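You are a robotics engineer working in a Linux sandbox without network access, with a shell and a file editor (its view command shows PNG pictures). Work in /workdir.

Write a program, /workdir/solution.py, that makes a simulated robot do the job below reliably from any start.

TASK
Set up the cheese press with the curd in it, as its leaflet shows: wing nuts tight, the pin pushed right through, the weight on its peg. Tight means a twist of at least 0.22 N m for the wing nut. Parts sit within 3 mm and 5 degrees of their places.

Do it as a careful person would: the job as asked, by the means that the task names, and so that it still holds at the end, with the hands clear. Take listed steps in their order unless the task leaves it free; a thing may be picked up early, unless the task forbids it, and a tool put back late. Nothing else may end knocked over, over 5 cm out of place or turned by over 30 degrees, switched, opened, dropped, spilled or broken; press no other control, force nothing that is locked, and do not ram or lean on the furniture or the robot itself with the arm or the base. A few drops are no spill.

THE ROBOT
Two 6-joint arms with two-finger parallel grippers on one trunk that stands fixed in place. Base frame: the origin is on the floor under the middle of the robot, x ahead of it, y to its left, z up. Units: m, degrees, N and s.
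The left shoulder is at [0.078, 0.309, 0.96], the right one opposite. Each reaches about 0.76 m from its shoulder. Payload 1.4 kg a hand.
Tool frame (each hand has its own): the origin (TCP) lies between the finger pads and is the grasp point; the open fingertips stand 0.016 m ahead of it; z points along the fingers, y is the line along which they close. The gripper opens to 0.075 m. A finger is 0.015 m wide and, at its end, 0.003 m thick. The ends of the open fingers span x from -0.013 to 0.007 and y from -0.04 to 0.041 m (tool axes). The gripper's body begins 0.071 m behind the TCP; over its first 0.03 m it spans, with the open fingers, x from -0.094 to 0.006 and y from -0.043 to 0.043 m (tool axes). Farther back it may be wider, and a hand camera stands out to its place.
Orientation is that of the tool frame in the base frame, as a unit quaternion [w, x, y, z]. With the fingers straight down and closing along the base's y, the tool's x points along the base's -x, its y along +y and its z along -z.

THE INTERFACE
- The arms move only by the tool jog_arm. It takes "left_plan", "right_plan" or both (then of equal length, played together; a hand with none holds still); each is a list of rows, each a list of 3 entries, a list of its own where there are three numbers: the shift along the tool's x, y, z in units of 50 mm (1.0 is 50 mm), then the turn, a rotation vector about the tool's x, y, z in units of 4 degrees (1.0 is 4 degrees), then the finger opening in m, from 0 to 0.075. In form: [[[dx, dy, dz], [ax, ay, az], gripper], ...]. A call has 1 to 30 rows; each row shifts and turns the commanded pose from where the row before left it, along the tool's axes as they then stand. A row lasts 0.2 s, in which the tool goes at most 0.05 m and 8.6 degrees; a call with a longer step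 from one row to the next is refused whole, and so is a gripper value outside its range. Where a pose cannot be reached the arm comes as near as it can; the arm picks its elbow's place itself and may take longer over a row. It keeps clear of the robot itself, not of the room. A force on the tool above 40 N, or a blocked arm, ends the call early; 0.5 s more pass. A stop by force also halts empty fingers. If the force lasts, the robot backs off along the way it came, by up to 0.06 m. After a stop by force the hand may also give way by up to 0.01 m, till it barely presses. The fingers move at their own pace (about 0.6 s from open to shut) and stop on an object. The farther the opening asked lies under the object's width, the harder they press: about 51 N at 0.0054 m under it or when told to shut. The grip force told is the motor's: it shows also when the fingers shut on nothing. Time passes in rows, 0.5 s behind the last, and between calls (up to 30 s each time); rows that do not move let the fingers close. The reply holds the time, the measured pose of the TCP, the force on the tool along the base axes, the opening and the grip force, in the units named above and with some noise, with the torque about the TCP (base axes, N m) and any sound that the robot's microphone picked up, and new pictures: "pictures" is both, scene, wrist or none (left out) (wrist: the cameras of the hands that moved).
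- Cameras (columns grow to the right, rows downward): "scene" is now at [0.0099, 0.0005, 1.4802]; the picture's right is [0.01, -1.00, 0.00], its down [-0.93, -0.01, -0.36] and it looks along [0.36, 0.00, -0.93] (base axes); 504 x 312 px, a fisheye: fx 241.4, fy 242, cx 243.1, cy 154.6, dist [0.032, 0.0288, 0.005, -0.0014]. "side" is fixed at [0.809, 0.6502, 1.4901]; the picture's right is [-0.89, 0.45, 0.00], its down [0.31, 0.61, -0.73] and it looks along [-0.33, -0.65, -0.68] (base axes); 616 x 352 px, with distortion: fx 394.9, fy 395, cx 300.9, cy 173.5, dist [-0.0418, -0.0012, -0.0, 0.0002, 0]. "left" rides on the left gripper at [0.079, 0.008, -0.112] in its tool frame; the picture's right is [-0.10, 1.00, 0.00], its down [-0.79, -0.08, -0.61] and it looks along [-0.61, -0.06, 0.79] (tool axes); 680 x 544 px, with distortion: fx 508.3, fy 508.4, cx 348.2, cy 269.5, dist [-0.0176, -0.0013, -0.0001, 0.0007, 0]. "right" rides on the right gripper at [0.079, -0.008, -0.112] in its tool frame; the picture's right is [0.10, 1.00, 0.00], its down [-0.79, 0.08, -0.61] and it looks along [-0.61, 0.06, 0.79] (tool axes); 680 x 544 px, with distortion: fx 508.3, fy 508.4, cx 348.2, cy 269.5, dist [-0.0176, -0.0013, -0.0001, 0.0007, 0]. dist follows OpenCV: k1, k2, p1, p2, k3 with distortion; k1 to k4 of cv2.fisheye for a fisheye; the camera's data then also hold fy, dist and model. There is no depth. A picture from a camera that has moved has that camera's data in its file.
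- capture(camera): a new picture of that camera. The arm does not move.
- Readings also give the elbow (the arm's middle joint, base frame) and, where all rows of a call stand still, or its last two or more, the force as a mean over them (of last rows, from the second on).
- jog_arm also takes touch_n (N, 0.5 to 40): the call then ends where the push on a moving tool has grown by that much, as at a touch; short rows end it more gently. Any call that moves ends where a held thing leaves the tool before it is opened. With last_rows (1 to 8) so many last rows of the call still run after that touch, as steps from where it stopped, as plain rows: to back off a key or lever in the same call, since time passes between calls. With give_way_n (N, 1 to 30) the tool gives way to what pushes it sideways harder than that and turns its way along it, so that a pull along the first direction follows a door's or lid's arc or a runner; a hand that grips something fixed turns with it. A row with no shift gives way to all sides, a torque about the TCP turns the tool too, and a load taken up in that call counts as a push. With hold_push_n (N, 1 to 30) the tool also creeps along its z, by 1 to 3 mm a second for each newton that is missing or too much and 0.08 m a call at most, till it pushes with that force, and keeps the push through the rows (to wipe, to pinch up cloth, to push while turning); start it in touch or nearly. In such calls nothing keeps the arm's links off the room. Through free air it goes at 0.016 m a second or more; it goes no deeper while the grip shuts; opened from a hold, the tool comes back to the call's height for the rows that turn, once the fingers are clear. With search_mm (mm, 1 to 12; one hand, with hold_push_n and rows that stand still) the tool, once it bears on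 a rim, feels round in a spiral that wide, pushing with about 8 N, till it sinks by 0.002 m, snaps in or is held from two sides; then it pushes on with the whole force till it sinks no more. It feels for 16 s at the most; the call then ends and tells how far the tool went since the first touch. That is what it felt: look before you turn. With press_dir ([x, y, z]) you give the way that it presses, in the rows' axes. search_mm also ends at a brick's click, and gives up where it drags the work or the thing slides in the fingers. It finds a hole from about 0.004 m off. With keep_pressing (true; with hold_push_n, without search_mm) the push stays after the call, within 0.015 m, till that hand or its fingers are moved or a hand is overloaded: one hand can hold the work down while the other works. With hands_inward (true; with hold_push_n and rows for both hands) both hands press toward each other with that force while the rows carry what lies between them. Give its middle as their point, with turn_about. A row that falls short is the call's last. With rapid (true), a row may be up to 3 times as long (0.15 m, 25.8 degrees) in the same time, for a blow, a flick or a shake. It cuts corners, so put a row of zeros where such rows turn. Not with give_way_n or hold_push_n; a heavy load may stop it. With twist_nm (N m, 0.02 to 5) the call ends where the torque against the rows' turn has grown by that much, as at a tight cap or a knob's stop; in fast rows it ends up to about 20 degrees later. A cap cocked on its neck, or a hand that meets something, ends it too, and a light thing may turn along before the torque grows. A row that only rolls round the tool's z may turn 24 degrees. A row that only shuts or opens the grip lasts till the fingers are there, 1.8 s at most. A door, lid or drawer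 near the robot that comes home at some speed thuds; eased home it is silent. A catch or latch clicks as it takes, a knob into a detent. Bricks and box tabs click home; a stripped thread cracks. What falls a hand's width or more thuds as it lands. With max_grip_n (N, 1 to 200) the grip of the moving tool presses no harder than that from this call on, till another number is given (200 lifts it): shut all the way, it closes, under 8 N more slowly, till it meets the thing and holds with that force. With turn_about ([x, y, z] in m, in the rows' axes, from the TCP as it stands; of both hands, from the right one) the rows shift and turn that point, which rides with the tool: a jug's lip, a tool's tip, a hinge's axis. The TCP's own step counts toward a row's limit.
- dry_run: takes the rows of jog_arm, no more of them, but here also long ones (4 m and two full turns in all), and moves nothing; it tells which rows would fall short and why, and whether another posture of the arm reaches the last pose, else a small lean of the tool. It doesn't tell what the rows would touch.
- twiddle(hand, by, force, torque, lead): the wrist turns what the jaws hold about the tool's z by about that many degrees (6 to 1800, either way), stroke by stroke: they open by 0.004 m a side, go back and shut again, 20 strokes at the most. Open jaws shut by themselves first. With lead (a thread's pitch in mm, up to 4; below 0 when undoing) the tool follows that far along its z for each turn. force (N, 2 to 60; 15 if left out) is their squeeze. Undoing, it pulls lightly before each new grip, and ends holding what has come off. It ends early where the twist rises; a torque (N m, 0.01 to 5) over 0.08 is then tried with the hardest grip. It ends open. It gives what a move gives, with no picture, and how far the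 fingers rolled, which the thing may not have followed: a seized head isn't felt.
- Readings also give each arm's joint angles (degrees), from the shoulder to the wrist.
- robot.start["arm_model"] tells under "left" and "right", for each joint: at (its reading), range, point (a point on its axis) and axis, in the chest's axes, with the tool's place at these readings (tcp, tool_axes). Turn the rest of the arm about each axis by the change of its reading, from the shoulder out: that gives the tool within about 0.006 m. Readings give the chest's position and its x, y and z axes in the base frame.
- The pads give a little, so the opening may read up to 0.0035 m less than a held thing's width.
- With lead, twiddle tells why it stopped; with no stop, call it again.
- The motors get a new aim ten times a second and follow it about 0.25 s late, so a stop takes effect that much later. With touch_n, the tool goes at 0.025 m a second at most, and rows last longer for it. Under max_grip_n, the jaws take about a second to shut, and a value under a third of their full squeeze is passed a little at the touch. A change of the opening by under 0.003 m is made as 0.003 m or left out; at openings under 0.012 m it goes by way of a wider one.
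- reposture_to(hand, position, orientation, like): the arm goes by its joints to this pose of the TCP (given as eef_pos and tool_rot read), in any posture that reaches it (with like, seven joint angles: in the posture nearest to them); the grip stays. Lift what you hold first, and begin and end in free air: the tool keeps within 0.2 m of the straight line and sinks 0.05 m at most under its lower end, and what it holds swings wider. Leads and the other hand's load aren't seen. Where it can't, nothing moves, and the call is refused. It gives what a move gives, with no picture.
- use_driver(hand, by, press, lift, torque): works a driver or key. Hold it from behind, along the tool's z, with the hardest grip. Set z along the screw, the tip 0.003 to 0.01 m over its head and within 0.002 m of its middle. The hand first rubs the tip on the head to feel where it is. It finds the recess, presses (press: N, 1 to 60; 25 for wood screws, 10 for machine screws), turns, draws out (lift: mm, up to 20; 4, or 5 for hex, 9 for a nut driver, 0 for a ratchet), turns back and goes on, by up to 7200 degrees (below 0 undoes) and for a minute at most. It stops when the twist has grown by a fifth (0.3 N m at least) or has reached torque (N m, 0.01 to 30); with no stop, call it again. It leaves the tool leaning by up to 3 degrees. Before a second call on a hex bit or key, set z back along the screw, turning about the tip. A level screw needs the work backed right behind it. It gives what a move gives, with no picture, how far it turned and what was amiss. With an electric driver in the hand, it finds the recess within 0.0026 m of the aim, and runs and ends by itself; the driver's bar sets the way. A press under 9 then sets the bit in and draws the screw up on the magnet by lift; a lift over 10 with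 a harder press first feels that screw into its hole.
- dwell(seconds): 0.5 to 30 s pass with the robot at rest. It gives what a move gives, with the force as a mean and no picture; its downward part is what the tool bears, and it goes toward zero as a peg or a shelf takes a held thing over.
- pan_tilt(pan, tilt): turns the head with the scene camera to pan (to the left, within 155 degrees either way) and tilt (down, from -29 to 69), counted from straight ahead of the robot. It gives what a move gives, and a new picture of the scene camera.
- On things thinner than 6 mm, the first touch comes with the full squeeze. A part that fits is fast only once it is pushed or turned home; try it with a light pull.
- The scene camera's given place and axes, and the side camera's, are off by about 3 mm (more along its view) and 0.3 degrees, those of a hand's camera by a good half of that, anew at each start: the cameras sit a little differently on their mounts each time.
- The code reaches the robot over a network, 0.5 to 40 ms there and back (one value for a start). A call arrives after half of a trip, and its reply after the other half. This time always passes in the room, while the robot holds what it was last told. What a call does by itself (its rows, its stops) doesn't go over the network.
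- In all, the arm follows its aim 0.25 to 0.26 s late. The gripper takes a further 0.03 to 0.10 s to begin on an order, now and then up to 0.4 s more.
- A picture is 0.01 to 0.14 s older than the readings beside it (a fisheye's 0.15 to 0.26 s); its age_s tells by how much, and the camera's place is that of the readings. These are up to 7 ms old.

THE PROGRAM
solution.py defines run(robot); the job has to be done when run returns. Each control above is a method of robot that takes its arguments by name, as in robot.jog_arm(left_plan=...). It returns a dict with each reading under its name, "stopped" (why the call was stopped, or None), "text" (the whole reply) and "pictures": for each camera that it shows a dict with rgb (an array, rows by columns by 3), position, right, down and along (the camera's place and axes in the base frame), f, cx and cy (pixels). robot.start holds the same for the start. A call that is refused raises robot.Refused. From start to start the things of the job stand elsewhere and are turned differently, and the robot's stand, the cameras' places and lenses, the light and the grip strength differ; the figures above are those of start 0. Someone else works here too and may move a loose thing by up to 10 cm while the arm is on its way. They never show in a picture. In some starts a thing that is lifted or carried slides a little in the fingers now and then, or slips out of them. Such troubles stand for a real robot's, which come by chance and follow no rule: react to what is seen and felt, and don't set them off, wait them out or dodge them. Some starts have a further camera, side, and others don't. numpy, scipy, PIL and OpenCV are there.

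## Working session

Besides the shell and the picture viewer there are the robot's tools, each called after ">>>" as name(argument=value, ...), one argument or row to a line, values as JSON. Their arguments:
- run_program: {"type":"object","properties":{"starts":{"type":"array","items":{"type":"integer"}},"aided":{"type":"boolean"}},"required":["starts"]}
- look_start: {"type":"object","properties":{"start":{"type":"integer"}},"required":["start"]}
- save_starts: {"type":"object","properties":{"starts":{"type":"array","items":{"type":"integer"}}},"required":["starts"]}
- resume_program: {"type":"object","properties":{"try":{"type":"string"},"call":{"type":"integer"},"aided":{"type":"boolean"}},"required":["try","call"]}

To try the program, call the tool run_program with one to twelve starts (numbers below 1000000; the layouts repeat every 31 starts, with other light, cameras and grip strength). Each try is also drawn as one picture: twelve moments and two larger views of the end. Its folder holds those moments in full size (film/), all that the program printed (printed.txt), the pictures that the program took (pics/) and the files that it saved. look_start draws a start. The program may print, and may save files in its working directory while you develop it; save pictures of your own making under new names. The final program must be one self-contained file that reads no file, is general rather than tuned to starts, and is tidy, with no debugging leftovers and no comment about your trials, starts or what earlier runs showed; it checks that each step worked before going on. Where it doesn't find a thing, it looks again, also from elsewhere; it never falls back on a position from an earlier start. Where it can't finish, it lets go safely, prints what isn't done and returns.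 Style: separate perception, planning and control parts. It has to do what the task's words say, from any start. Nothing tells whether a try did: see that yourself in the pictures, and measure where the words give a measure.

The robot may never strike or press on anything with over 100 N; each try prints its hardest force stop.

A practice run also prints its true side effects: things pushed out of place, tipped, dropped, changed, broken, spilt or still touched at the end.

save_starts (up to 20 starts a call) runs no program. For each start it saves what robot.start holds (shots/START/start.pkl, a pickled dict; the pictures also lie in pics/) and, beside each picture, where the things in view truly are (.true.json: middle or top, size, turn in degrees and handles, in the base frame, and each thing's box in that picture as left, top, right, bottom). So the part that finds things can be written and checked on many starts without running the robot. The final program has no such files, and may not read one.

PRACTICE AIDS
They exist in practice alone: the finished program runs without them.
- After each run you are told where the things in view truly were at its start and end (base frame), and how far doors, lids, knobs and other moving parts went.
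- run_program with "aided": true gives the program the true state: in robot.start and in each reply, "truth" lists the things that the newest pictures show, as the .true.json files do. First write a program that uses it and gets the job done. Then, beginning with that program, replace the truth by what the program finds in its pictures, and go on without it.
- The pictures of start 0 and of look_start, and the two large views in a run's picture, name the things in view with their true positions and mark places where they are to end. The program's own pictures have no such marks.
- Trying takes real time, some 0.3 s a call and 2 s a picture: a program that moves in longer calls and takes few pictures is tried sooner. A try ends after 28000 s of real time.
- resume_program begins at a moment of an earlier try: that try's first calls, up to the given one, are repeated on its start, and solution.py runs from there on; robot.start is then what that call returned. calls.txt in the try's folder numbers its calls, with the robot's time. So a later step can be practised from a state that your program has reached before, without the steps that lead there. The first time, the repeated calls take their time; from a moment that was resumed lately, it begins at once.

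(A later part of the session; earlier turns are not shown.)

```bash
cd /workdir && cat src/20_frames.py src/26_scene.py src/50_space.py
```

```text
# ======================================================================================
# Perception
# ======================================================================================

def spread_of(shift_mm, turn_deg):
    return np.r_[np.broadcast_to(shift_mm, 3) * MM, np.broadcast_to(turn_deg, 3) * DEG]


class Error:
    """Small unknown corrections, and how large they are expected to be."""

    def __init__(self, spread):
        self.spread, self.value = np.array(spread, float), np.zeros(len(spread))


class Frame:
    """A pose in a parent's axes, known up to an error about a pivot.

    The parent is None (the room), another Frame, a Posture, or the name of the hand that holds it.
    """

    def __init__(self, guess, spread, parent=None, pivot=(0, 0, 0)):
        self.assume(guess, spread, parent, pivot)

    def assume(self, guess, spread, parent=None, pivot=(0, 0, 0)):
        self.guess, self.error, self.parent, self.pivot = guess, Error(spread), parent, np.array(pivot, float)

    def recentre(self):
        """Takes the present pose as the guess for further fits."""
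        self.assume(self.local(), self.error.spread, self.parent, self.pivot)

    def local(self):
        value = self.error.value
        return shift(value[:3]) @ turn(value[3:], carry(self.guess, self.pivot)) @ self.guess

    def carrier(self, postures):
        return postures[self.parent] if self.parent in HANDS else self.parent

    def pose(self, postures=None):
        parent = self.carrier(postures)
        return parent.pose(postures) @ self.local() if parent else self.local()

    def levers(self, postures):
        """For each error on the way to the room, the twist that it gives this frame."""
        parent = self.carrier(postures)
        axes = parent.pose(postures)[:3, :3] if parent else np.eye(3)
        pivot = carry(self.pose(postures), self.pivot)
        own = np.block([[axes, np.cross(pivot, axes.T).T], [np.zeros((3, 3)), axes]])
        return [(self.error, own)] + (parent.levers(postures) if parent else [])


class Thing(Frame):
    def __init__(self, kind, guess, spread, parent=None):
        self.kind, self.shape = kind, SHAPES[kind]
        super().__init__(guess, spread, parent, self.shape.middle)

    def assume(self, guess, spread, parent=None, pivot=None):
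        self.shape = self.shape if parent in HANDS else SHAPES[self.kind]
        super().assume(guess, spread, parent, self.shape.middle if pivot is None else pivot)

    def middle(self, postures=None):
        return carry(self.pose(postures), self.shape.middle)


class Limb:
    """How an arm's true joint angles, its stand and its camera's mount differ from what is read.

    The readings are about right for the fingertips at a usual working place, so a joint's offset
    turns the hand there without shifting it.
    """

    PLAY = np.array([0.15, 0.05, 0, 0.03, 0.1, 0.1]) * DEG
    SAG = np.array([0, 0.13, 0, 0.16, 0.16, 0]) * DEG
    SLACK = np.array([0, 0, 0, 0.12, 0.2, 0]) * DEG

    def __init__(self, start, hand):
        self.hand, self.side = hand, 1 if hand == "left" else -1
        self.reckoned, self.chain = Chain(start, hand), Chain(start, hand, self.stand)
        usual = np.array([0.4, 0.3 * self.side, 0.9])
        screws = self.reckoned.screws(self.reckoned.solve(pose_of(tool_axes(0, 0), usual)))
        self.drift = screws[:3] + np.cross(screws[3:].T, usual).T
        self.offsets = Error(np.array([0.6, 0.8, 1.5, 3, 2, 2]) * DEG)
        lean = turn(np.array([0.16 * self.side, -0.63, 0]) * DEG, self.reckoned.foot)
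        self.footing = Frame(lean, spread_of(3, [0.4, 0.4, 0.01]), pivot=usual)
        mount = inverse(read_tool(start, hand)) @ read_camera(start["pictures"][hand])
        self.camera = Frame(mount, spread_of(1.7, 0.17), hand)

    def errors(self):
        return [self.offsets, self.footing.error, self.camera.error]

    def stand(self):
        return shift(-self.drift @ self.offsets.value) @ self.footing.local()

    def bend(self, joints, heading):
        """True minus read angles: fixed offsets, gear play behind the last motion, and sag."""
        centre = carry(self.chain.tool(joints), [-0.04, 0, -0.14])
        load = self.chain.screws(joints).T @ np.r_[-12 * Z, np.cross(centre, -12 * Z)]
        return self.offsets.value - self.PLAY * heading + self.SAG * load + self.SLACK * np.tanh(load / 0.08)


class Posture:
    """An arm as it stood at one reading."""

    def __init__(self, limb, joints, heading, gap):
        self.limb, self.read, self.gap = limb, joints, gap
        self.strain = limb.bend(joints, heading) - limb.offsets.value
        self.error = Error(np.array([0.1, 0.06, 0.06, 0.17, 0.17, 0.17]) * DEG)
        self.known = None, None

    def joints(self):
        return self.read + self.strain + self.limb.offsets.value + self.error.value

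    def pose(self, postures=None):
        state = np.r_[self.joints(), self.limb.footing.error.value]
        if not np.array_equal(state, self.known[0]):
            self.known = state, self.limb.chain.tool(self.joints())
        return self.known[1]

    def levers(self, postures):
        screws = self.limb.chain.screws(self.joints())
        unshifted = screws - np.vstack([self.limb.drift, np.zeros((3, 6))])
        return [(self.error, screws), (self.limb.offsets, unshifted)] + self.limb.footing.levers(postures)

    def bodies(self):
        return hand_bodies(self.pose(), self.gap)


def read_tool(reading, hand):
    w, x, y, z = reading[hand + "_tool_rot"]
    return pose_of(Rotation.from_quat([x, y, z, w]).as_matrix(), reading[hand + "_eef_pos"])


def read_camera(picture):
    axes = np.array([picture["right"], picture["down"], picture["along"]]).T
    return pose_of(Rotation.from_matrix(axes).as_matrix(), picture["position"])



class Scene:
    """What is known of the table and of the things on it."""

    def __init__(self, limbs):
        self.limbs, self.things, self.wood = limbs, [], {}
        self.rng, self.table = np.random.default_rng(0), Table()
        self.unseen_height = 0

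    def all(self, kind):
        return [thing for thing in self.things if thing.kind == kind]

    def held(self, hand):
        return next((thing for thing in self.things if thing.parent == hand), None)

    def loose(self):
        """The things that lie about: not in a hand and not in the press."""
        return [thing for thing in self.things if thing.parent is None and thing.kind != "base"]

    def press(self):
        return [thing for thing in self.things if isinstance(thing.parent, Thing) or thing.kind == "base"]

    def ground(self, places):
        """The height of the table, or of the board or the base on it."""
        heights = np.full(len(places), TABLE_TOP)
        for thing in self.all("board") + self.all("base"):
            slab = thing.shape.solids[0]
            under = slab.distance(carry(inverse(thing.pose()), np.c_[places, heights * 0 + TABLE_TOP + MM])) < 0
            heights[under] = TABLE_TOP + slab.corners[:, 2].max()
        return heights

    def room_distance(self, points, nearer=1):
        """How far the points are from the wall, the leaflets and, so many times over, the table."""
        top = nearer * (points[..., 2] - TABLE_TOP - self.unseen_height)
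        top = np.maximum(top, self.table.near - 0.01 - points[..., 0])
        gaps = np.minimum(top, points[..., 1] - self.table.right)
        for pose in self.table.leaflets:
            gaps = np.minimum(gaps, LEAFLET.distance(carry(inverse(pose), points)))
        return gaps

    def cells(self, step):
        """Places on the table in front of the leaflets."""
        table = self.table
        places = grid(np.arange(table.near - 0.01, 0.82, step), np.arange(table.right + 0.005, table.left, step))
        behind = [carry(inverse(pose), np.c_[places, np.zeros(len(places))]) for pose in table.leaflets]
        return places[np.all([(p[:, 0] < -0.005) | (np.abs(p[:, 1]) > 0.23) for p in behind], axis=0)]

    def sheets(self, views, whole=False):
        """What the views show of the table top, or all that they show."""
        for camera in {view.camera.parent for view in views} - set(self.wood):
            self.wood[camera] = wood_tint([view for view in views if view.camera.parent == camera])
        floor = None if whole else np.pad(self.cells(0.005), ((0, 0), (0, 1)), constant_values=TABLE_TOP)
        sheets = [Sheet(view, self.wood[view.camera.parent], floor) for view in views]
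        for sheet, thing in itertools.product(sheets, self.things):
            if thing.kind != "board":
                sheet.explain(thing)
        return sheets

    def learn_table(self, view):
        """From the head's picture: the table and its two boards."""
        sheet, = self.sheets([view], whole=True)
        self.table.learn(sheet, self.rng)
        self.things = []
        search = Search(self, [sheet], self.cells(Search.CELL))
        for _ in range(2):
            board, fit = search.find("board")
            if fit < 0.3:
                raise Trouble("the boards are not to be seen")
            self.things.append(board)
            sheet.explain(board)

    def learn_things(self, head_view, views):
        """From the hands' pictures: how the arms truly stand, and where the parts are."""
        for limb in self.limbs.values():
            own = self.sheets([view for view in views if view.camera is limb.camera], whole=True)
            calibrate(limb, own, self.things, self.rng)
            self.tie([sheet.view for sheet in own], [], (12, 8))
        self.tie(views + [head_view], self.things, (6, 4))
        for kinds, shown in ((["base"], views + [head_view]), (list(COUNTS), views)):
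            self.search(self.sheets(shown), kinds, self.cells(Search.CELL))
            self.tie(views + [head_view], self.things, (5, 3))

    def search(self, sheets, kinds, cells):
        """Adds what is still missing of these kinds, as far as it shows."""
        search = Search(self, sheets, cells)
        for least in (0.5, 0.3):
            for kind in kinds:
                while len(self.all(kind)) < COUNTS[kind]:
                    thing, fit = search.find(kind)
                    if fit < least:
                        break
                    self.things.append(thing)
                    for sheet in sheets:
                        sheet.explain(thing)

    def tie(self, views, free, reaches):
        """Fits the arms' errors, and the places of the free things, to many views at once."""
        hands = {view.camera.parent for view in views} & set(HANDS)
        errors = [error for hand in sorted(hands) for error in self.limbs[hand].errors()]
        errors += [view.postures[view.camera.parent].error if view.camera.parent else view.camera.error
                   for view in views]
        adjust(views, self.things, errors + [thing.error for thing in free], self.things, reaches)

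    def follow(self, views, free, seen=None, reaches=(8, 4, 3)):
        """Fits the free things, and the arms as they stood, to pictures from close by."""
        postures = [view.postures[frame.parent] for view in views for frame in (view.camera, *free)
                    if frame.parent in HANDS]
        adjust(views, seen or self.things, [frame.error for frame in dict.fromkeys(postures + free)], self.things,
               reaches)

    def fit(self, thing, views):
        """The share of the thing's edges that the views bear out."""
        return support(matches_of(views, [thing], self.things, 3))

    def locate(self, thing, views, radius):
        """Looks for a thing within a radius of where it was; False if it is not there."""
        self.things.remove(thing)
        self.follow(views, [])
        cells = self.cells(Search.CELL)
        search = Search(self, self.sheets(views), cells[norm(cells - thing.middle()[:2]) < radius])
        found, fit = max(search.best_of(thing.kind, [thing.pose()]), search.find(thing.kind), key=lambda f: f[1])
        self.things.append(thing)
        if fit > 0.4:
            thing.assume(found.pose(), found.error.spread / 2)
            self.follow(views, [thing], reaches=(4, 3))
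            thing.recentre()
        return fit > 0.4

# ======================================================================================
# Planning
# ======================================================================================

class Space:
    """The room as one arm has to keep clear of it.

    The table and the things that are seen from close by may be come nearer to: gaps to them count
    threefold. The other arm may be given further postures that it is going to take.
    """

    FAR = 0.04

    def __init__(self, scene, hand, postures, without=(), close=(), later=()):
        self.scene, self.limb, self.nearer = scene, postures[hand].limb, 3 if close else 1
        self.chain = self.limb.chain
        other = postures[other_than(hand)]
        joints = np.array([other.joints(), *later])
        self.other_knots = other.limb.chain.knots(joints).reshape(-1, 3)
        self.bodies = [(t.shape, t.pose(postures), self.nearer if t in close or t.kind in FLAT else 1)
                       for t in scene.things if t.parent != hand and t not in without]

    def distance(self, points):
        """How far the points are from everything, up to FAR."""
        flat = points.reshape(-1, 3)
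        gaps = np.minimum(self.scene.room_distance(flat, self.nearer), self.FAR)
        low, high = flat.min(axis=0) - self.FAR, flat.max(axis=0) + self.FAR
        for shape, pose, factor in self.bodies:
            corners, far = carry(pose, shape.corners), self.FAR / factor
            first, last = corners.min(axis=0), corners.max(axis=0)
            if np.all(first < high) and np.all(last > low):
                near = np.flatnonzero(np.all((flat > first - far) & (flat < last + far), axis=1))
                gaps[near] = np.minimum(gaps[near], factor * shape.distance(carry(inverse(pose), flat[near])))
        return gaps.reshape(points.shape[:-1])

    def arm_room(self, joints):
        """Room round the forearm and wrist; the other arm is given a wide berth."""
        centres, radii = self.chain.balls(joints)
        apart = norm(self.chain.knots(joints)[..., None, :] - self.other_knots).min(axis=(-1, -2)) - 0.135
        beside = np.min(self.scene.room_distance(centres) - radii, axis=-1)
        return np.minimum(apart, beside)

    def rod_room(self, tools):
        """Room between the palm and the rods, which are thin enough to pass between its probes."""
        rods = grid(RODS, [0], np.linspace(DECK, ROD_TOP - 4, 12)) * MM
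        return np.min([factor * (PALM.distance(carry(inverse(tools) @ pose, rods)).min(axis=-1) - 0.004)
                       for shape, pose, factor in self.bodies if shape is SHAPES["base"]] + [np.ones(len(tools))], 0)

    def room(self, joints, probes):
        """The least gap at each posture; probes are points of the hand and its load in the tool frame."""
        gaps = [np.zeros(0)]
        for batch in np.array_split(joints, 1 + len(joints) * len(probes) // 60000) if len(joints) else ():
            tools = self.chain.tool(batch)
            gaps.append(np.min([self.distance(carry(tools, probes)).min(axis=-1), self.rod_room(tools),
                                self.arm_room(batch)], axis=0))
        return np.concatenate(gaps)

    def sweep(self, first, last):
        """Postures about a centimetre apart on the straight line between two."""
        travel = np.abs(last - first) @ [0.5, 0.5, 0.4, 0.25, 0.2, 0.13]
        return np.linspace(first, last, int(travel / 0.015) + 2)

    def route(self, first, last, probes, margin=0.018):
        """Postures to pass on a free way between two, or None."""
        ends = self.chain.tool(np.array([first, last]))
        spare = self.room(np.array([first, last]), probes) - 2 * MM

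        def free(stops):
            path = np.vstack([self.sweep(a, b) for a, b in zip(stops, stops[1:])])
            tools = self.chain.tool(path)
            away = norm(tools[:, None, :3, 3] - ends[:, :3, 3])
            return np.all(self.room(path, probes) > np.minimum(margin, np.min(spare + 0.2 * away, axis=1)))

        def raised(joints, tool):
            """The posture itself, and ones with the hand higher up and drawn in."""
            inward = unit((self.chain.foot - tool[:3, 3]) * [1, 1, 0])
            moves = [shift(Z * up + inward * back) @ turn(np.cross(Z, inward) * swing * DEG, tool[:3, 3]) @ tool
                     for up, back, swing in ((0.05, 0, 0), (0.1, 0.03, 0), (0.1, 0, 20), (0.17, 0.06, 15),
                                             (0.24, 0.08, 30))]
            higher = self.chain.solve(np.array(moves))
            return [[]] + [[q] for q in higher[self.chain.spare(higher) > 2 * DEG]]

        ways = [[first, *up, *down, last] for up in raised(first, ends[0]) for down in raised(last, ends[1])]
        ways.sort(key=lambda stops: sum(len(self.sweep(a, b)) for a, b in zip(stops, stops[1:])))
        hubs = [np.r_[q[0], np.array([15, 75, 55, 90]) * DEG, q[5]] for q in (first, last)]
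        ways += [[first, *up, *hubs, *down, last]
                 for up in raised(first, ends[0])[:3] for down in raised(last, ends[1])[:3]]
        return next((stops[1:] for stops in ways if free(stops)), None)


def hand_probes(gap, load=None):
    """Points on the hand, and on the thing that it holds, in the tool frame."""
    (palm, _), *fingers = hand_bodies(np.eye(4), gap)
    points = [thinned(palm.sparse, 0.022)] + [carry(pose, shape.sparse) for shape, pose in fingers]
    points += [carry(pose, shape.edges[shape.edges[:, 0, 2] > -0.015, 0]) for shape, pose in fingers]
    return np.vstack(points + ([carry(load.local(), load.shape.sparse)] if load else []))


def effort(first, last):
    return np.abs(last - first) @ [1, 1, 1, 0.7, 0.7, 0.5]


def aimed_postures(limb, targets, distances, rng, wide=0.15):
    """Reachable postures whose hand camera looks at the targets from these distances."""
    count, chain = len(targets), limb.chain
    bearing = np.arctan2(*(targets - chain.foot)[:, 1::-1].T)
    yaw, pitch, lean = rng.uniform([-110, -30, -35], [110, 45, 35], (count, 3)).T * DEG
    axes = tool_axes(bearing + yaw, pitch, lean)
    mount = limb.camera.local()
    rays = unit(rng.uniform([-wide, -0.42, 1], [wide, -0.1, 1], (count, 3)))
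    offsets = mount[:3, 3] + distances[:, None] * spin(mount, rays)
    joints = chain.solve(pose_of(axes, targets - (axes @ offsets[..., None])[..., 0]))
    radius = norm((chain.tool(np.nan_to_num(joints))[:, :3, 3] - chain.foot)[:, :2])
    return joints[(chain.spare(joints) > 7 * DEG) & (radius > 0.25) & (np.abs(joints[:, 0]) < 75 * DEG)]


def sight(limb, lens, joints, points):
    """How well the open hand's camera shows each point from each posture, 0 to 1, and from where."""
    tools = limb.chain.tool(joints)
    cameras = tools @ limb.camera.local()
    local = carry(inverse(cameras), points)
    pixels = lens.project(local)
    mask = lens.covered([(shape, inverse(limb.camera.local()) @ pose)
                         for shape, pose in hand_bodies(np.eye(4), WIDE_OPEN)], 12)
    shown = lens.shows(pixels, 25) & (sample(mask, pixels, cv2.INTER_NEAREST) == 0)
    return shown * np.minimum(1, (0.33 / norm(local)) ** 2), unit(cameras[:, None, :3, 3] - points)


def survey_postures(space, lens, cells, start, count, rng):
    """Postures whose pictures together show the cells, from more than one side."""
    targets = cells[rng.integers(len(cells), size=4000)]
    joints = aimed_postures(space.limb, targets, rng.uniform(0.3, 0.48, len(targets)), rng)[:500]
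    joints = joints[space.room(joints, hand_probes(WIDE_OPEN)) > 0.025]
    quality, ways = sight(space.limb, lens, joints, cells)
    quality = quality * np.clip(1.5 * ways[..., 2], 0, 1)
    chosen, want = [], np.ones(quality.shape)
    for _ in range(count):
        best = np.argmax(np.sum(quality * want, axis=1))
        alike = np.exp(-(angle_between(ways, ways[best]) / (20 * DEG)) ** 2)
        want *= 1 - np.sqrt(quality[best]) * (0.6 + 0.35 * alike)
        chosen.append(joints[best])
    ordered = [start]
    while chosen:
        ordered.append(chosen.pop(int(np.argmin(effort(ordered[-1], np.array(chosen))))))
    return ordered[1:]



def viewpoints(space, lens, points, screens, eyes, rng, distances=(0.22, 0.33)):
    """Postures that show the points past the screens, the best first; they look across the eyes' way."""
    middle, count = points.mean(axis=0), 4000
    joints = aimed_postures(space.limb, np.tile(middle, (count, 1)), rng.uniform(*distances, count), rng, 0.45)
    joints = joints[space.arm_room(joints) > 0.03][:500]
    if not len(joints):
        return joints
    quality, ways = sight(space.limb, lens, joints, points)
    places = (space.chain.tool(joints) @ space.limb.camera.local())[:, :3, 3]
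    merit = np.clip(4 * ways[:, 0, 2], 0, 1) / norm(places - middle) ** 0.7
    for eye in eyes:
        merit *= np.minimum(np.sin(angle_between(places - middle, eye - middle)), 0.93) + 0.05
    best = np.argsort(-merit * quality.mean(axis=1))[:300]
    best = best[space.room(joints[best], hand_probes(WIDE_OPEN)) > 0.03][:50]
    shown = [np.mean(quality[i] * in_sight(points, places[i], screens, 2 * MM)) for i in best]
    return joints[best[np.argsort(-merit[best] * np.square(shown))]]
```

```bash
cd /workdir && cat > dev/x_nut2.py <<'EOF'
def run(robot):
    job, label, extra = begin(robot); H = job.hands; rig = job.rig; robot = rig.robot; scene = job.scene
    d, arm = extra['d'], H.arms[extra['hand']]; seat = d.seat; nut = d.thing; base = d.host
    NS = spread_of([0.3, 0.3, 1], [0.5, 0.5, 12])
    def nutat(): p = inverse(base.pose()) @ nut.pose(rig.postures()); return p[2, 3] - seat.pose[2, 3], np.arctan2(p[1, 0], p[0, 0])
    def baseyaw(): return np.arctan2(*base.pose()[1::-1, 0]) / DEG
    def wind(t0, c, a0, a1, step, **limit):
        ax = base.pose()[:3, 2]
        part = np.linspace(a0, a1, int((a1 - a0) / step) + 2)[1:]
        path = arm.reaching(shift(-ax * part[:, None] * 0.00125 / 6.28) @ turn(-ax * part[:, None], c) @ t0)
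        ok = rig.send(arm, arm.glide_rows(path, [arm.exerting(q, -1.0 * ax, c) for q in path]), True, **limit)
        lag = (arm.aim - arm.posture.read) / DEG; got = -rotation_vector(arm.tool() @ inverse(t0)) @ ax % (2 * np.pi)
        return ok, got, f'{a1/DEG:.0f}:{got/DEG:.1f}/{lag[5]:.1f}/{rig.reading[arm.hand + "_wrist_torque"][2]:.2f}'
    def see(lift, yaw):
        nut.assume(shift(Z * lift) @ seat.pose @ turn(Z * yaw), NS, base)
        scene.follow([rig.look(arm.hand)], [base, nut]); say(' after', '%.2f' % (nutat()[0] / MM), 'slip %.1f' % (((nutat()[1] - yaw) / DEG + 90) % 180 - 90), 'base yaw %.1f' % baseyaw()); nut.recentre()
    try:
        H.park(H.arms[other_than(arm.hand)])
        lift, yaw = nutat(); nut.assume(shift(Z * lift) @ seat.pose @ turn(Z * yaw), NS, base); H.let_go(arm)
        T = Turning(scene, rig.postures(), base.pose(), seat, nut); _S['log'] = False
        for n in range(16):
            take, angle = T.take(nut); arm = H.arms[take.hand]
            if n == 0:
                H.move(arm, arm.reaching(nut.pose() @ take.take @ shift(-Z * BACK)), [nut]); t0, c = arm.tool(), nut.pose()[:3, 3]
                say('free', *[wind(t0, c, a * DEG, (a + 22) * DEG, 7.4 * DEG)[2] for a in range(0, 110, 22)])
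                say('free', *[wind(t0, c, a * DEG, (a + 3) * DEG, 7.4 * DEG)[2] for a in range(110, 125, 3)])
            H.reach_for(arm, nut, take); lift, yaw = nutat(); say('NUT', n, '%.2f %.0f angle %.0f' % (lift / MM, yaw / DEG, angle / DEG))
            if lift < 0.9 * MM: checkpoint('near', d=d, hand=arm.hand, take=take, angle=angle)
            rig.grip(arm, 0, 12); t0, c = arm.tool(), nut.pose()[:3, 3]
            if lift > 0.9 * MM:
                ok, got, s = wind(t0, c, 0, angle, 7.4 * DEG, twist_nm=0.15); say(' fast', ok, s)
            else:
                out = []; over = 0
                for a in np.arange(0, angle - 5 * DEG, 5 * DEG):
                    ok, got, s = wind(t0, c, a, a + 5 * DEG, 7.4 * DEG); out.append(s)
                    over += over > 0 or float(s.split('/')[2]) > 0.2
                    if over > 2: break
                say(' slow', *out)
                if over:
                    see(lift, yaw - got); lift, yaw = nutat(); rig.relax(arm); rig.grip(arm, 0, 200); t0 = arm.tool()
                    for k in range(5):
                        res = [wind(t0, c, a * DEG, (a + 1) * DEG, 7.4 * DEG) for a in range(3 * k, 3 * k + 3)]
                        say(' hard', *[r[2] for r in res]); see(lift, yaw - res[-1][1])
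                    H.let_go(arm); return
            see(lift, yaw - got)
            H.let_go(arm)
    except Trouble as e:
        say('TROUBLE', e)
EOF
sed -i 's/return dict(s.r)$/s.r.setdefault("x",0); return dict(s.r)/' dev/fake.py
./build.sh dev/harness.py dev/x_nut2.py && export OMP_NUM_THREADS=1 OPENBLAS_NUM_THREADS=1 && python dev/dry.py -v $(ls /workdir/runs/030_start2/ck_*down*) | tail -8 | cut -c1-200
```

```text
1246     stroke 28 miss [ 0. -0.  0.]
1248     stroke 0 miss [ 0. -0.  0.]
1248   reach True miss [ 0. -0. -0.]
1248 NUT 15 6.76 -30 angle 180
1249   grip right gap 16.0 force 22.9
1255  fast True 180:180.0/0.0/0.00
1255  after 6.76 slip 0.0 base yaw 6.9
--- 2: t 1259 cpu 2 done 7
```

>>> resume_program(
  try="030_start2",
  call=458,
)

```text
start 2: the program ran to its end; ended at 1348 s after 290 calls; force stops 0; side effects: none; picture: runs/032_start2/film.png
truly, at the start (base frame, m): cheese press base middle [0.475, 0.031, 0.817], turned 2.0 degrees; whey dish middle [0.524, 0.464, 0.758], turned 95.0 degrees; cheese mould middle [0.442, 0.224, 0.776], turned -3.0 degrees; cheese curd middle [0.389, 0.327, 0.77], turned -45.0 degrees; round follower middle [0.28, 0.191, 0.763], turned -31.0 degrees; press pillar middle [0.369, 0.4, 0.796], turned -106.0 degrees; press pillar middle [0.279, 0.333, 0.796], turned -66.0 degrees; press bridge middle [0.536, -0.339, 0.78], turned 92.0 degrees; press plunger middle [0.597, 0.189, 0.769], turned 9.0 degrees; press lever middle [0.605, -0.324, 0.769], turned 79.0 degrees; pivot pin middle [0.316, -0.29, 0.754], turned -75.0 degrees; iron weight middle [0.326, -0.423, 0.764], turned 152.0 degrees; wing nut middle [0.457, -0.232, 0.759], turned 20.0 degrees; wing nut middle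 [0.445, -0.376, 0.759], turned -7.0 degrees; curd board middle [0.431, 0.321, 0.753], turned -87.0 degrees; lever board middle [0.472, -0.322, 0.745], turned -88.0 degrees
truly, at the end (base frame, m): cheese press base middle [0.371, 0.075, 0.817], turned 7.0 degrees; whey dish middle [0.336, 0.073, 0.777], turned 43.0 degrees; cheese mould middle [0.336, 0.073, 0.798], turned -45.0 degrees; round follower middle [0.337, 0.073, 0.828], turned -40.0 degrees; press pillar middle [0.423, 0.081, 0.814], turned -144.0 degrees; press pillar middle [0.249, 0.06, 0.814], turned -132.0 degrees; press bridge middle [0.336, 0.07, 0.89], turned 7.0 degrees; press plunger middle [0.597, 0.189, 0.769], turned 9.0 degrees; press lever middle [0.605, -0.324, 0.769], turned 79.0 degrees; pivot pin middle [0.316, -0.29, 0.754], turned -75.0 degrees; iron weight middle [0.326, -0.423, 0.764], turned 152.0 degrees; wing nut middle [0.249, 0.06, 0.885], turned 130.0 degrees; wing nut middle [0.445, -0.376, 0.759], turned -7.0 degrees; curd board middle [0.431, 0.321, 0.753], turned -87.0 degrees
.08 115:114.7/0.3/0.09 120:119.6/0.3/0.13 125:124.6/0.3/0.11 130:129.6/0.3/0.08 135:134.7/0.3/0.13 140:139.5/0.4/0.09 145:144.7/0.3/0.08 150:149.5/0.3/0.11 155:154.6/0.4/0.11 160:159.5/0.3/0.11 165:164.8/0.2/0.12 170:169.4/0.5/0.09 175:174.9/0.1/0.12
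1224  after 0.42 slip 0.1 base yaw 7.2
1233     stroke 28 miss [-1.  -0.6 -1. ]
1236     stroke 0 miss [-0.8 -0.3 -0.1]
1236   reach True miss [ 0.5 -0.  -0.4]
1236 NUT 11 0.14 -6 angle 24
1237 == CK near call 647 cpu 14
1239   grip right gap 16.0 force 14.5
1243  slow 5:4.6/0.3/0.09 10:9.6/0.3/0.11 15:14.7/0.3/0.12 20:19.6/0.3/0.12
1243  after 0.14 slip 0.2 base yaw 7.1
1256     stroke 28 miss [-1.7  0.7  0. ]
1259     stroke 0 miss [0.8 0.2 0.1]
1259   reach True miss [ 0.9 -0.3 -0.6]
1259 NUT 12 0.03 -26 angle 180
1260 == CK near call 663 cpu 15
1263   grip right gap 16.0 force 14.9
1296  slow 5:4.4/0.8/0.14 10:9.2/0.9/0.08 15:14.1/0.9/0.09 20:19.3/1.0/0.09 25:24.1/1.0/0.12 30:29.3/0.7/0.12 35:34.1/1.0/0.08 40:39.2/0.8/0.10 45:44.4/0.8/0.10 50:49.3/0.7/0.10 55:54.0/1.1/0.11 60:59.2/0.8/0.12 65:64.3/0.7/0.12 70:69.2/0.8/0.11 75:74.3/0.7/0.14 80:79.2/0.8/0.13 85:84.1/0.9/0.08 90:89.1/0.9/0.14 95:94.2/0.7/0.10 100:99.3/0.7/0.13 105:104.2/0.8/0.10 110:109.4/0.6/0.13 115:114.0/1.0/0.10 120:119.3/0.7/0.05 125:123.9/1.1/0.11 130:129.3/0.7/0.14 135:134.1/0.9/0.12 140:139.2/0.9/0.07 145:144.2/0.9/0.12 150:149.1/0.9/0.10 155:154.2/0.9/0.12 160:159.4/0.6/0.14 165:164.2/0.9/0.08 170:169.4/0.6/0.10 175:174.1/1.0/0.14
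1296  after -0.12 slip 3.5 base yaw 7.1
1309     stroke 28 miss [0.6 0.3 1. ]
1312     stroke 0 miss [ 0.3  0.1 -0.3]
1312   reach True miss [ 0.6 -0.   0.4]
1312 NUT 13 -0.64 169 angle 180
1313 == CK near call 710 cpu 17
1315   grip right gap 16.0 force 11.4
1326  slow 5:4.4/0.7/0.09 10:9.2/0.9/0.16 15:14.2/0.9/0.16 20:19.1/1.0/0.19 25:24.2/0.8/0.15 30:29.1/0.9/0.17 35:34.1/1.0/0.20 40:39.0/0.9/0.18 45:43.8/1.0/0.22 50:48.5/1.4/0.28 55:52.3/2.5/0.47
1326  after -0.77 slip 3.2 base yaw 5.9
1328   grip right gap 16.0 force 56.8
1331  hard 1:360.0/1.0/0.23 2:0.1/1.8/0.42 3:0.5/2.5/0.50
1331  after -0.75 slip 1.4 base yaw 5.8
1334  hard 4:1.2/2.7/0.54 5:2.7/2.4/0.58 6:2.9/3.0/0.57
1334  after -0.62 slip 0.8 base yaw 5.7
1337  hard 7:3.9/3.2/0.58 8:4.7/3.3/0.60 9:5.9/3.1/0.56
1337  after -0.62 slip 1.8 base yaw 5.6
1341  hard 10:6.7/3.3/0.64 11:7.5/3.4/0.61 12:8.3/3.7/0.67
1341  after -0.52 slip 0.8 base yaw 5.6
1344  hard 13:9.4/3.5/0.71 14:9.9/3.9/0.68 15:10.8/4.1/0.77
1344  after -0.55 slip 0.4 base yaw 5.6
```

```bash
cd /workdir && grep -vE "stroke|reach" runs/032_start2/printed.txt | cut -c1-260 | head -40; ./ck 032
```

```text
resume /workdir/runs/030_start2/ck_900.4_down.pkl 900.4 off 0.5 mm
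917 free 22:21.8/0.3/0.06 44:43.5/0.8/0.07 66:65.6/0.5/0.08 88:87.6/0.5/0.07 110:109.7/0.5/0.08
921 free 113:112.9/0.4/0.04 116:116.2/0.1/0.05 119:118.9/0.3/0.09 122:122.0/0.2/0.07 125:125.1/0.2/0.06
931 NUT 0 7.08 149 angle 180
934   grip right gap 16.4 force 12.8
940  fast True 180:179.2/0.9/0.09
940  after 6.23 slip -0.8 base yaw 7.3
956 NUT 1 6.38 -17 angle 179
959   grip right gap 16.0 force 15.7
967  fast True 179:178.1/0.7/0.10
967  after 6.07 slip 4.1 base yaw 7.0
982 NUT 2 6.03 169 angle 180
985   grip right gap 16.0 force 11.9
992  fast True 180:179.3/0.8/0.09
992  after 5.23 slip 0.1 base yaw 7.2
1008 NUT 3 5.32 -12 angle 180
1010   grip right gap 16.0 force 12.8
1018  fast True 180:179.4/0.7/0.09
1018  after 4.66 slip 0.3 base yaw 7.2
1034 NUT 4 4.63 169 angle 180
1037   grip right gap 16.0 force 11.1
1043  fast True 180:179.7/0.5/0.08
1043  after 4.01 slip 0.5 base yaw 7.2
1058 NUT 5 4.01 -10 angle 180
1061   grip right gap 16.0 force 15.1
1069  fast True 180:179.6/0.7/0.12
1069  after 3.44 slip -1.0 base yaw 7.2
1085 NUT 6 3.20 168 angle 180
1088   grip right gap 16.0 force 12.2
1094  fast True 180:179.3/0.9/0.05
1094  after 2.81 slip 0.2 base yaw 7.3
1109 NUT 7 2.62 -11 angle 180
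1112   grip right gap 16.0 force 12.3
1120  fast True 180:179.6/0.7/0.09
1120  after 2.05 slip -0.9 base yaw 7.2
1135 NUT 8 1.95 168 angle 180
1138   grip right gap 16.0 force 11.8
1146  fast True 180:179.3/0.9/0.10
1146  after 1.40 slip 0.2 base yaw 7.2
1161 NUT 9 1.31 -12 angle 180
032_start2 near:600 near:647 near:663 near:710
```

```bash
cd /workdir && cat dev/x_nut.py; cat src/22_view.py | sed -n 1,249p | grep -nE "^def |^class |    def " ; grep -nE "^def |^class |    def " src/24_search.py
```

```text
def vec(H, d):
    p = d.thing.pose(H.rig.postures()); return (carry(p, d.seat.foci).mean(0) - carry(d.pose(d.seat.depth), d.seat.foci).mean(0)) / MM
def run(robot):
    job, label, extra = begin(robot); H = job.hands; rig = job.rig
    try:
        seat = job.seats[7]; rng = np.random.default_rng(0)
        arm = job.fetch(seat); d = H.present(arm, seat); checkpoint('hover', d=d, hand=arm.hand)
        for trial, (off, push) in enumerate([(0, 2), (1.5, 2), (1.5, 3), (2.5, 2), (2.5, 3), (1.5, 1.5), (0, 3)]):
            a = rng.uniform(0, 7); o = np.array([np.cos(a), np.sin(a), 0]) * off * MM
            inside = seat.depth - 0.0007
            st = Stroke(arm.chain, d.tool(inside), -d.way(), carry(d.thing.local(), seat.foci), 0.012)
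            for allowed in np.linspace(1, 1.6, 3) * MM:
                rig.stroke(arm, st, d.tool(inside), 0.008)
                if H.measure(d)[1] < allowed: break
            tool = shift(o) @ d.tool(inside)
            rig.stroke(arm, st, tool); heading = arm.heading.copy()
            say('TRIAL', off, push, o / MM, 'at', vec(H, d))
            for size in np.arange(0.9, 3.6, 0.4):
                rig.send(arm, arm.scrub_rows(arm.reaching(tool), heading, carry(tool, st.focus), -d.way(), push, np.linspace(size, size + 0.4, 12)))
                v = vec(H, d); say('  scrub %.1f' % size, v, np.array(rig.reading[arm.hand + '_wrist_force']))
                if v[2] < -2.5: break
            rig.send(arm, arm.scrub_rows(arm.reaching(tool), heading, carry(tool, st.focus), -d.way(), push, np.linspace(size, 0.5, 12)))
            H.measure(d); say('  END', vec(H, d))
            if trial == 6: break
            rig.glide(arm, d.tool(seat.depth + 0.015), 0.005)
        checkpoint('in', d=d, hand=arm.hand)
        for _ in range(4):
            lift = d.errors(rig.postures())[0]
            rig.sway(arm, d.tool(lift), d.tool(lift - 0.008), 0.002); H.measure(d); say(rig.reading[arm.hand + '_mean force'])
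        checkpoint('down', d=d, hand=arm.hand)
    except Trouble as e:
        say('TROUBLE', e, job.rig.reading.get('text', '')[:150])
2:class Lens:
3:    def __init__(self, picture):
9:    def project(self, points):
26:    def shows(self, pixels, border=3):
29:    def index(self, points):
34:    def covered(self, bodies, grow):
43:def sample(image, pixels, method=cv2.INTER_LINEAR):
48:class Outline:
54:    def __init__(self, shape, pose, eye):
78:def in_sight(points, eye, bodies, grow):
98:def tints(rgb):
102:def wood_tint(views):
117:class View:
122:    def __init__(self, picture, camera, postures):
131:    def labels(self, wood):
144:    def covered(self, bodies, grow):
148:    def pose(self):
151:    def project(self, points):
154:    def unhidden(self, points, things, held_by=None):
162:    def edges_of(self, thing, things):
172:    def edges_near(self, pixels, normals, reach):
189:class Match:
192:    def __init__(self, view, thing, things, reach):
202:    def pull(self, moved, width):
208:    def supported(self):
212:def support(matches):
217:def matches_of(views, seen, things, reach):
222:def adjust(views, seen, free, things=(), reaches=(8, 4, 3)):
3:def climb(score, spread, rng, rounds=7, count=80):
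14:def at_most(rows, count):
20:def likeness(stuff):
27:class Sheet:
30:    def __init__(self, view, wood, floor=None):
41:    def explain(self, thing):
49:    def colour_score(self, shape, poses, count=100):
62:    def scores(self, shape, poses, count=120):
88:class Search:
94:    def __init__(self, scene, sheets, cells):
102:    def slots(self, places):
105:    def evidence(self, stuff):
112:    def guesses(self, kind):
139:    def pattern(self, shape, rest):
151:    def gather(self, volume, seeds, probes):
157:    def best_sheets(self, shape, pose, count):
161:    def score(self, shape, poses, sheets):
169:    def polish(self, kind, pose, rounds):
175:        def moved(steps):
182:    def likelihood(self, kind, pose):
190:    def laid_flat(self, kind, pose):
199:    def rough_fit(self, kind, pose):
203:    def fitted(self, kind, pose, spread):
211:    def best_of(self, kind, poses):
220:    def find(self, kind):
234:def unlike(kind, first, second):
244:def calibrate(limb, sheets, boards, rng):
246:    def score(steps, _):
257:class Table:
262:    def __init__(self):
266:    def learn(self, sheet, rng):
281:    def index(self, points):
284:    def step(self, points, way):
290:    def leaflet(self, side):
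294:        def poses(places):
297:        def fit(places):
```

View /workdir/runs/032_start2/film.png

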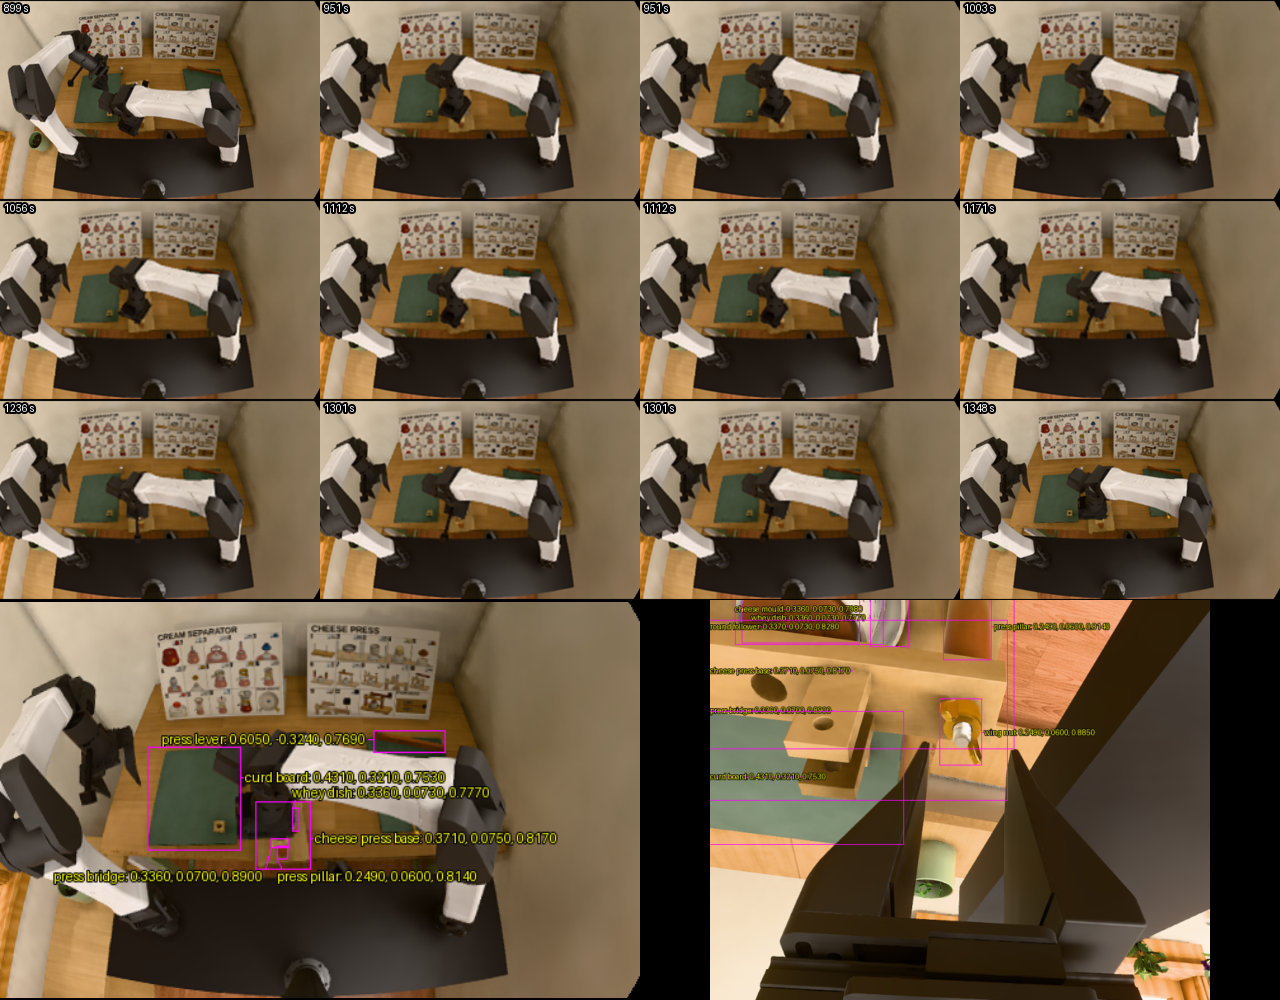

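```bash
cd /workdir && ls runs/024_start2 | head -20 | tr '\n' ' '; ls runs/024_start2/film runs/024_start2/pics | head -30 | tr '\n' ' '; grep -hE "dish|CK" runs/024_start2/printed.txt | tail -12 | cut -c1-200; export OMP_NUM_THREADS=1; python - <<'EOF'
import sys; sys.path.insert(0,'/workdir/dev')
from hlib import *
job,_,_=undump(sorted(glob.glob('/workdir/runs/032_start2/ck_*'))[-1])
for t in job.scene.press(): print(t.kind, t.parent and t.parent.kind, t.local()[:3,3]/MM)
EOF
```

```text
calls.txt ck_204.6_0dish.pkl ck_264.0_1mould.pkl film film.png pics printed.txt solution.py v001.pkl v002.pkl v003.pkl v004.pkl v005.pkl v006.pkl v007.pkl v008.pkl v009.pkl v010.pkl v011.pkl v012.pkl runs/024_start2/film: 00_150s.png 01_164s.png 02_173s.png 03_186s.png 04_197s.png 05_209s.png 06_236s.png 07_249s.png 08_263s.png 09_277s.png 10_295s.png 11_303s.png  runs/024_start2/pics: 085_left.json 085_left.png 087_left.json 087_left.png 090_left.json 090_left.png 092_left.json 092_left.png 094_left.json 094_left.png 098_left.json 098_left.png 100_left.json 100_left.png 104_left.json 157 plan dish left pinch 0 cost 2.7 tilt 10
164   v2 dish fit 0.76 moved [-0.2  0.1  0. ]
166   v3 dish fit 0.74 moved [ 0.2  0.2 -0.3]
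169   v4 dish fit 0.67 moved [-0.6  0.1 -0.2]
173   v5 dish fit 0.53 moved [-0.3  1.6 -2. ]
180   v6 dish fit 0.52 lift 29.8/7 aside 1.4 tilt 1.2 inhand [-1.5  0.5  3.6][ 2.3 -1.5 -0.7]
186   v7 dish fit 0.65/0.69 lift 25.0/7 aside 2.8 tilt 3.8 inhand [-1.9  0.1 -1.4][-0.7  0.4 -1. ]
189   v8 dish fit 0.64/0.74 lift 14.2/7 aside 1.8 tilt 1.8 inhand [-1.9  0.1 -1.1][-0.6  0.3 -1. ]
192   v9 dish fit 0.64/0.72 lift 13.0/7 aside 0.5 tilt 1.2 inhand [-1.9  0.1 -1.1][-0.5  0.3 -1. ]
195   v10 dish fit 0.61/0.62 lift 0.4/7 aside 1.0 tilt 1.1 inhand [-1.9  0.4 -0.9][ 0.   1.  -1.1]
205 == CK 0dish call 96 cpu 7
264 == CK 1mould call 139 cpu 15
base None [372.5  75.4 740. ]
dish base [-35.7   1.   26.6]
mould dish [ 0.3 -0.5  4.2]
curd mould [0. 0. 4.]
follower mould [ 0.5  0.7 42.6]
pillar base [-124.1   -0.3   27. ]
pillar base [52.7 -1.4 27. ]
bridge base [-35.7   0.  119.8]
nut base [-123.7    0.   135.4]
```

```bash
cd /workdir && export OMP_NUM_THREADS=1; grep -E "mould" runs/024_start2/printed.txt | head -14 | cut -c1-140; S=620 N=2 AT="(0,0,-10)" python dev/hv.py 024 17:75
```

```text
212   v11 mould fit 0.67/0.70 moved [ 0.2 -0.1  0. ]
212 inspect mould True at [443.2 227.4 776. ] yaw 0.3 tilt 0.0
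212 plan mould left pinch 0 cost 0.8 tilt 0
218   v12 mould fit 0.66 moved [0.2 0.3 0. ]
220   v13 mould fit 0.66 moved [ 0.1 -0.1  0. ]
223   v14 mould fit 0.65 moved [-1.2  0.  -0. ]
227   v15 mould fit 0.62 moved [ 0.2 -0.6  0.1]
230   v16 mould fit 0.66 lift 26.4/4 aside 7.6 tilt 0.7 inhand [-0.2 -0.1  0.4][-0.4 -0.1 -0. ]
236   v17 mould fit 0.68/0.66 lift 18.0/4 aside 2.4 tilt 0.9 inhand [-0.2 -0.   0.4][-0.5 -0.1 -0. ]
239   v18 mould fit 0.67/0.63 lift 10.5/4 aside 0.7 tilt 1.5 inhand [-0.3 -0.   0.4][-0.5 -0.2 -0. ]
242   v19 mould fit 0.62/0.56 lift -0.0/4 aside 1.2 tilt 0.2 inhand [-0.4 -0.   0.6][-0.4 -0.2 -0. ]
246   v20 mould fit 0.66/0.63 lift 10.3/4 aside 1.3 tilt 1.1 inhand [-0.2 -0.   0.4][-0.5 -0.1 -0. ]
249   v21 mould fit 0.66/0.63 lift 10.2/4 aside 1.1 tilt 1.1 inhand [-0.2 -0.   0.4][-0.5 -0.1 -0. ]
251   v22 mould fit 0.66/0.61 lift 9.4/4 aside 0.9 tilt 1.5 inhand [-0.2 -0.   0.4][-0.5 -0.1 -0. ]
```

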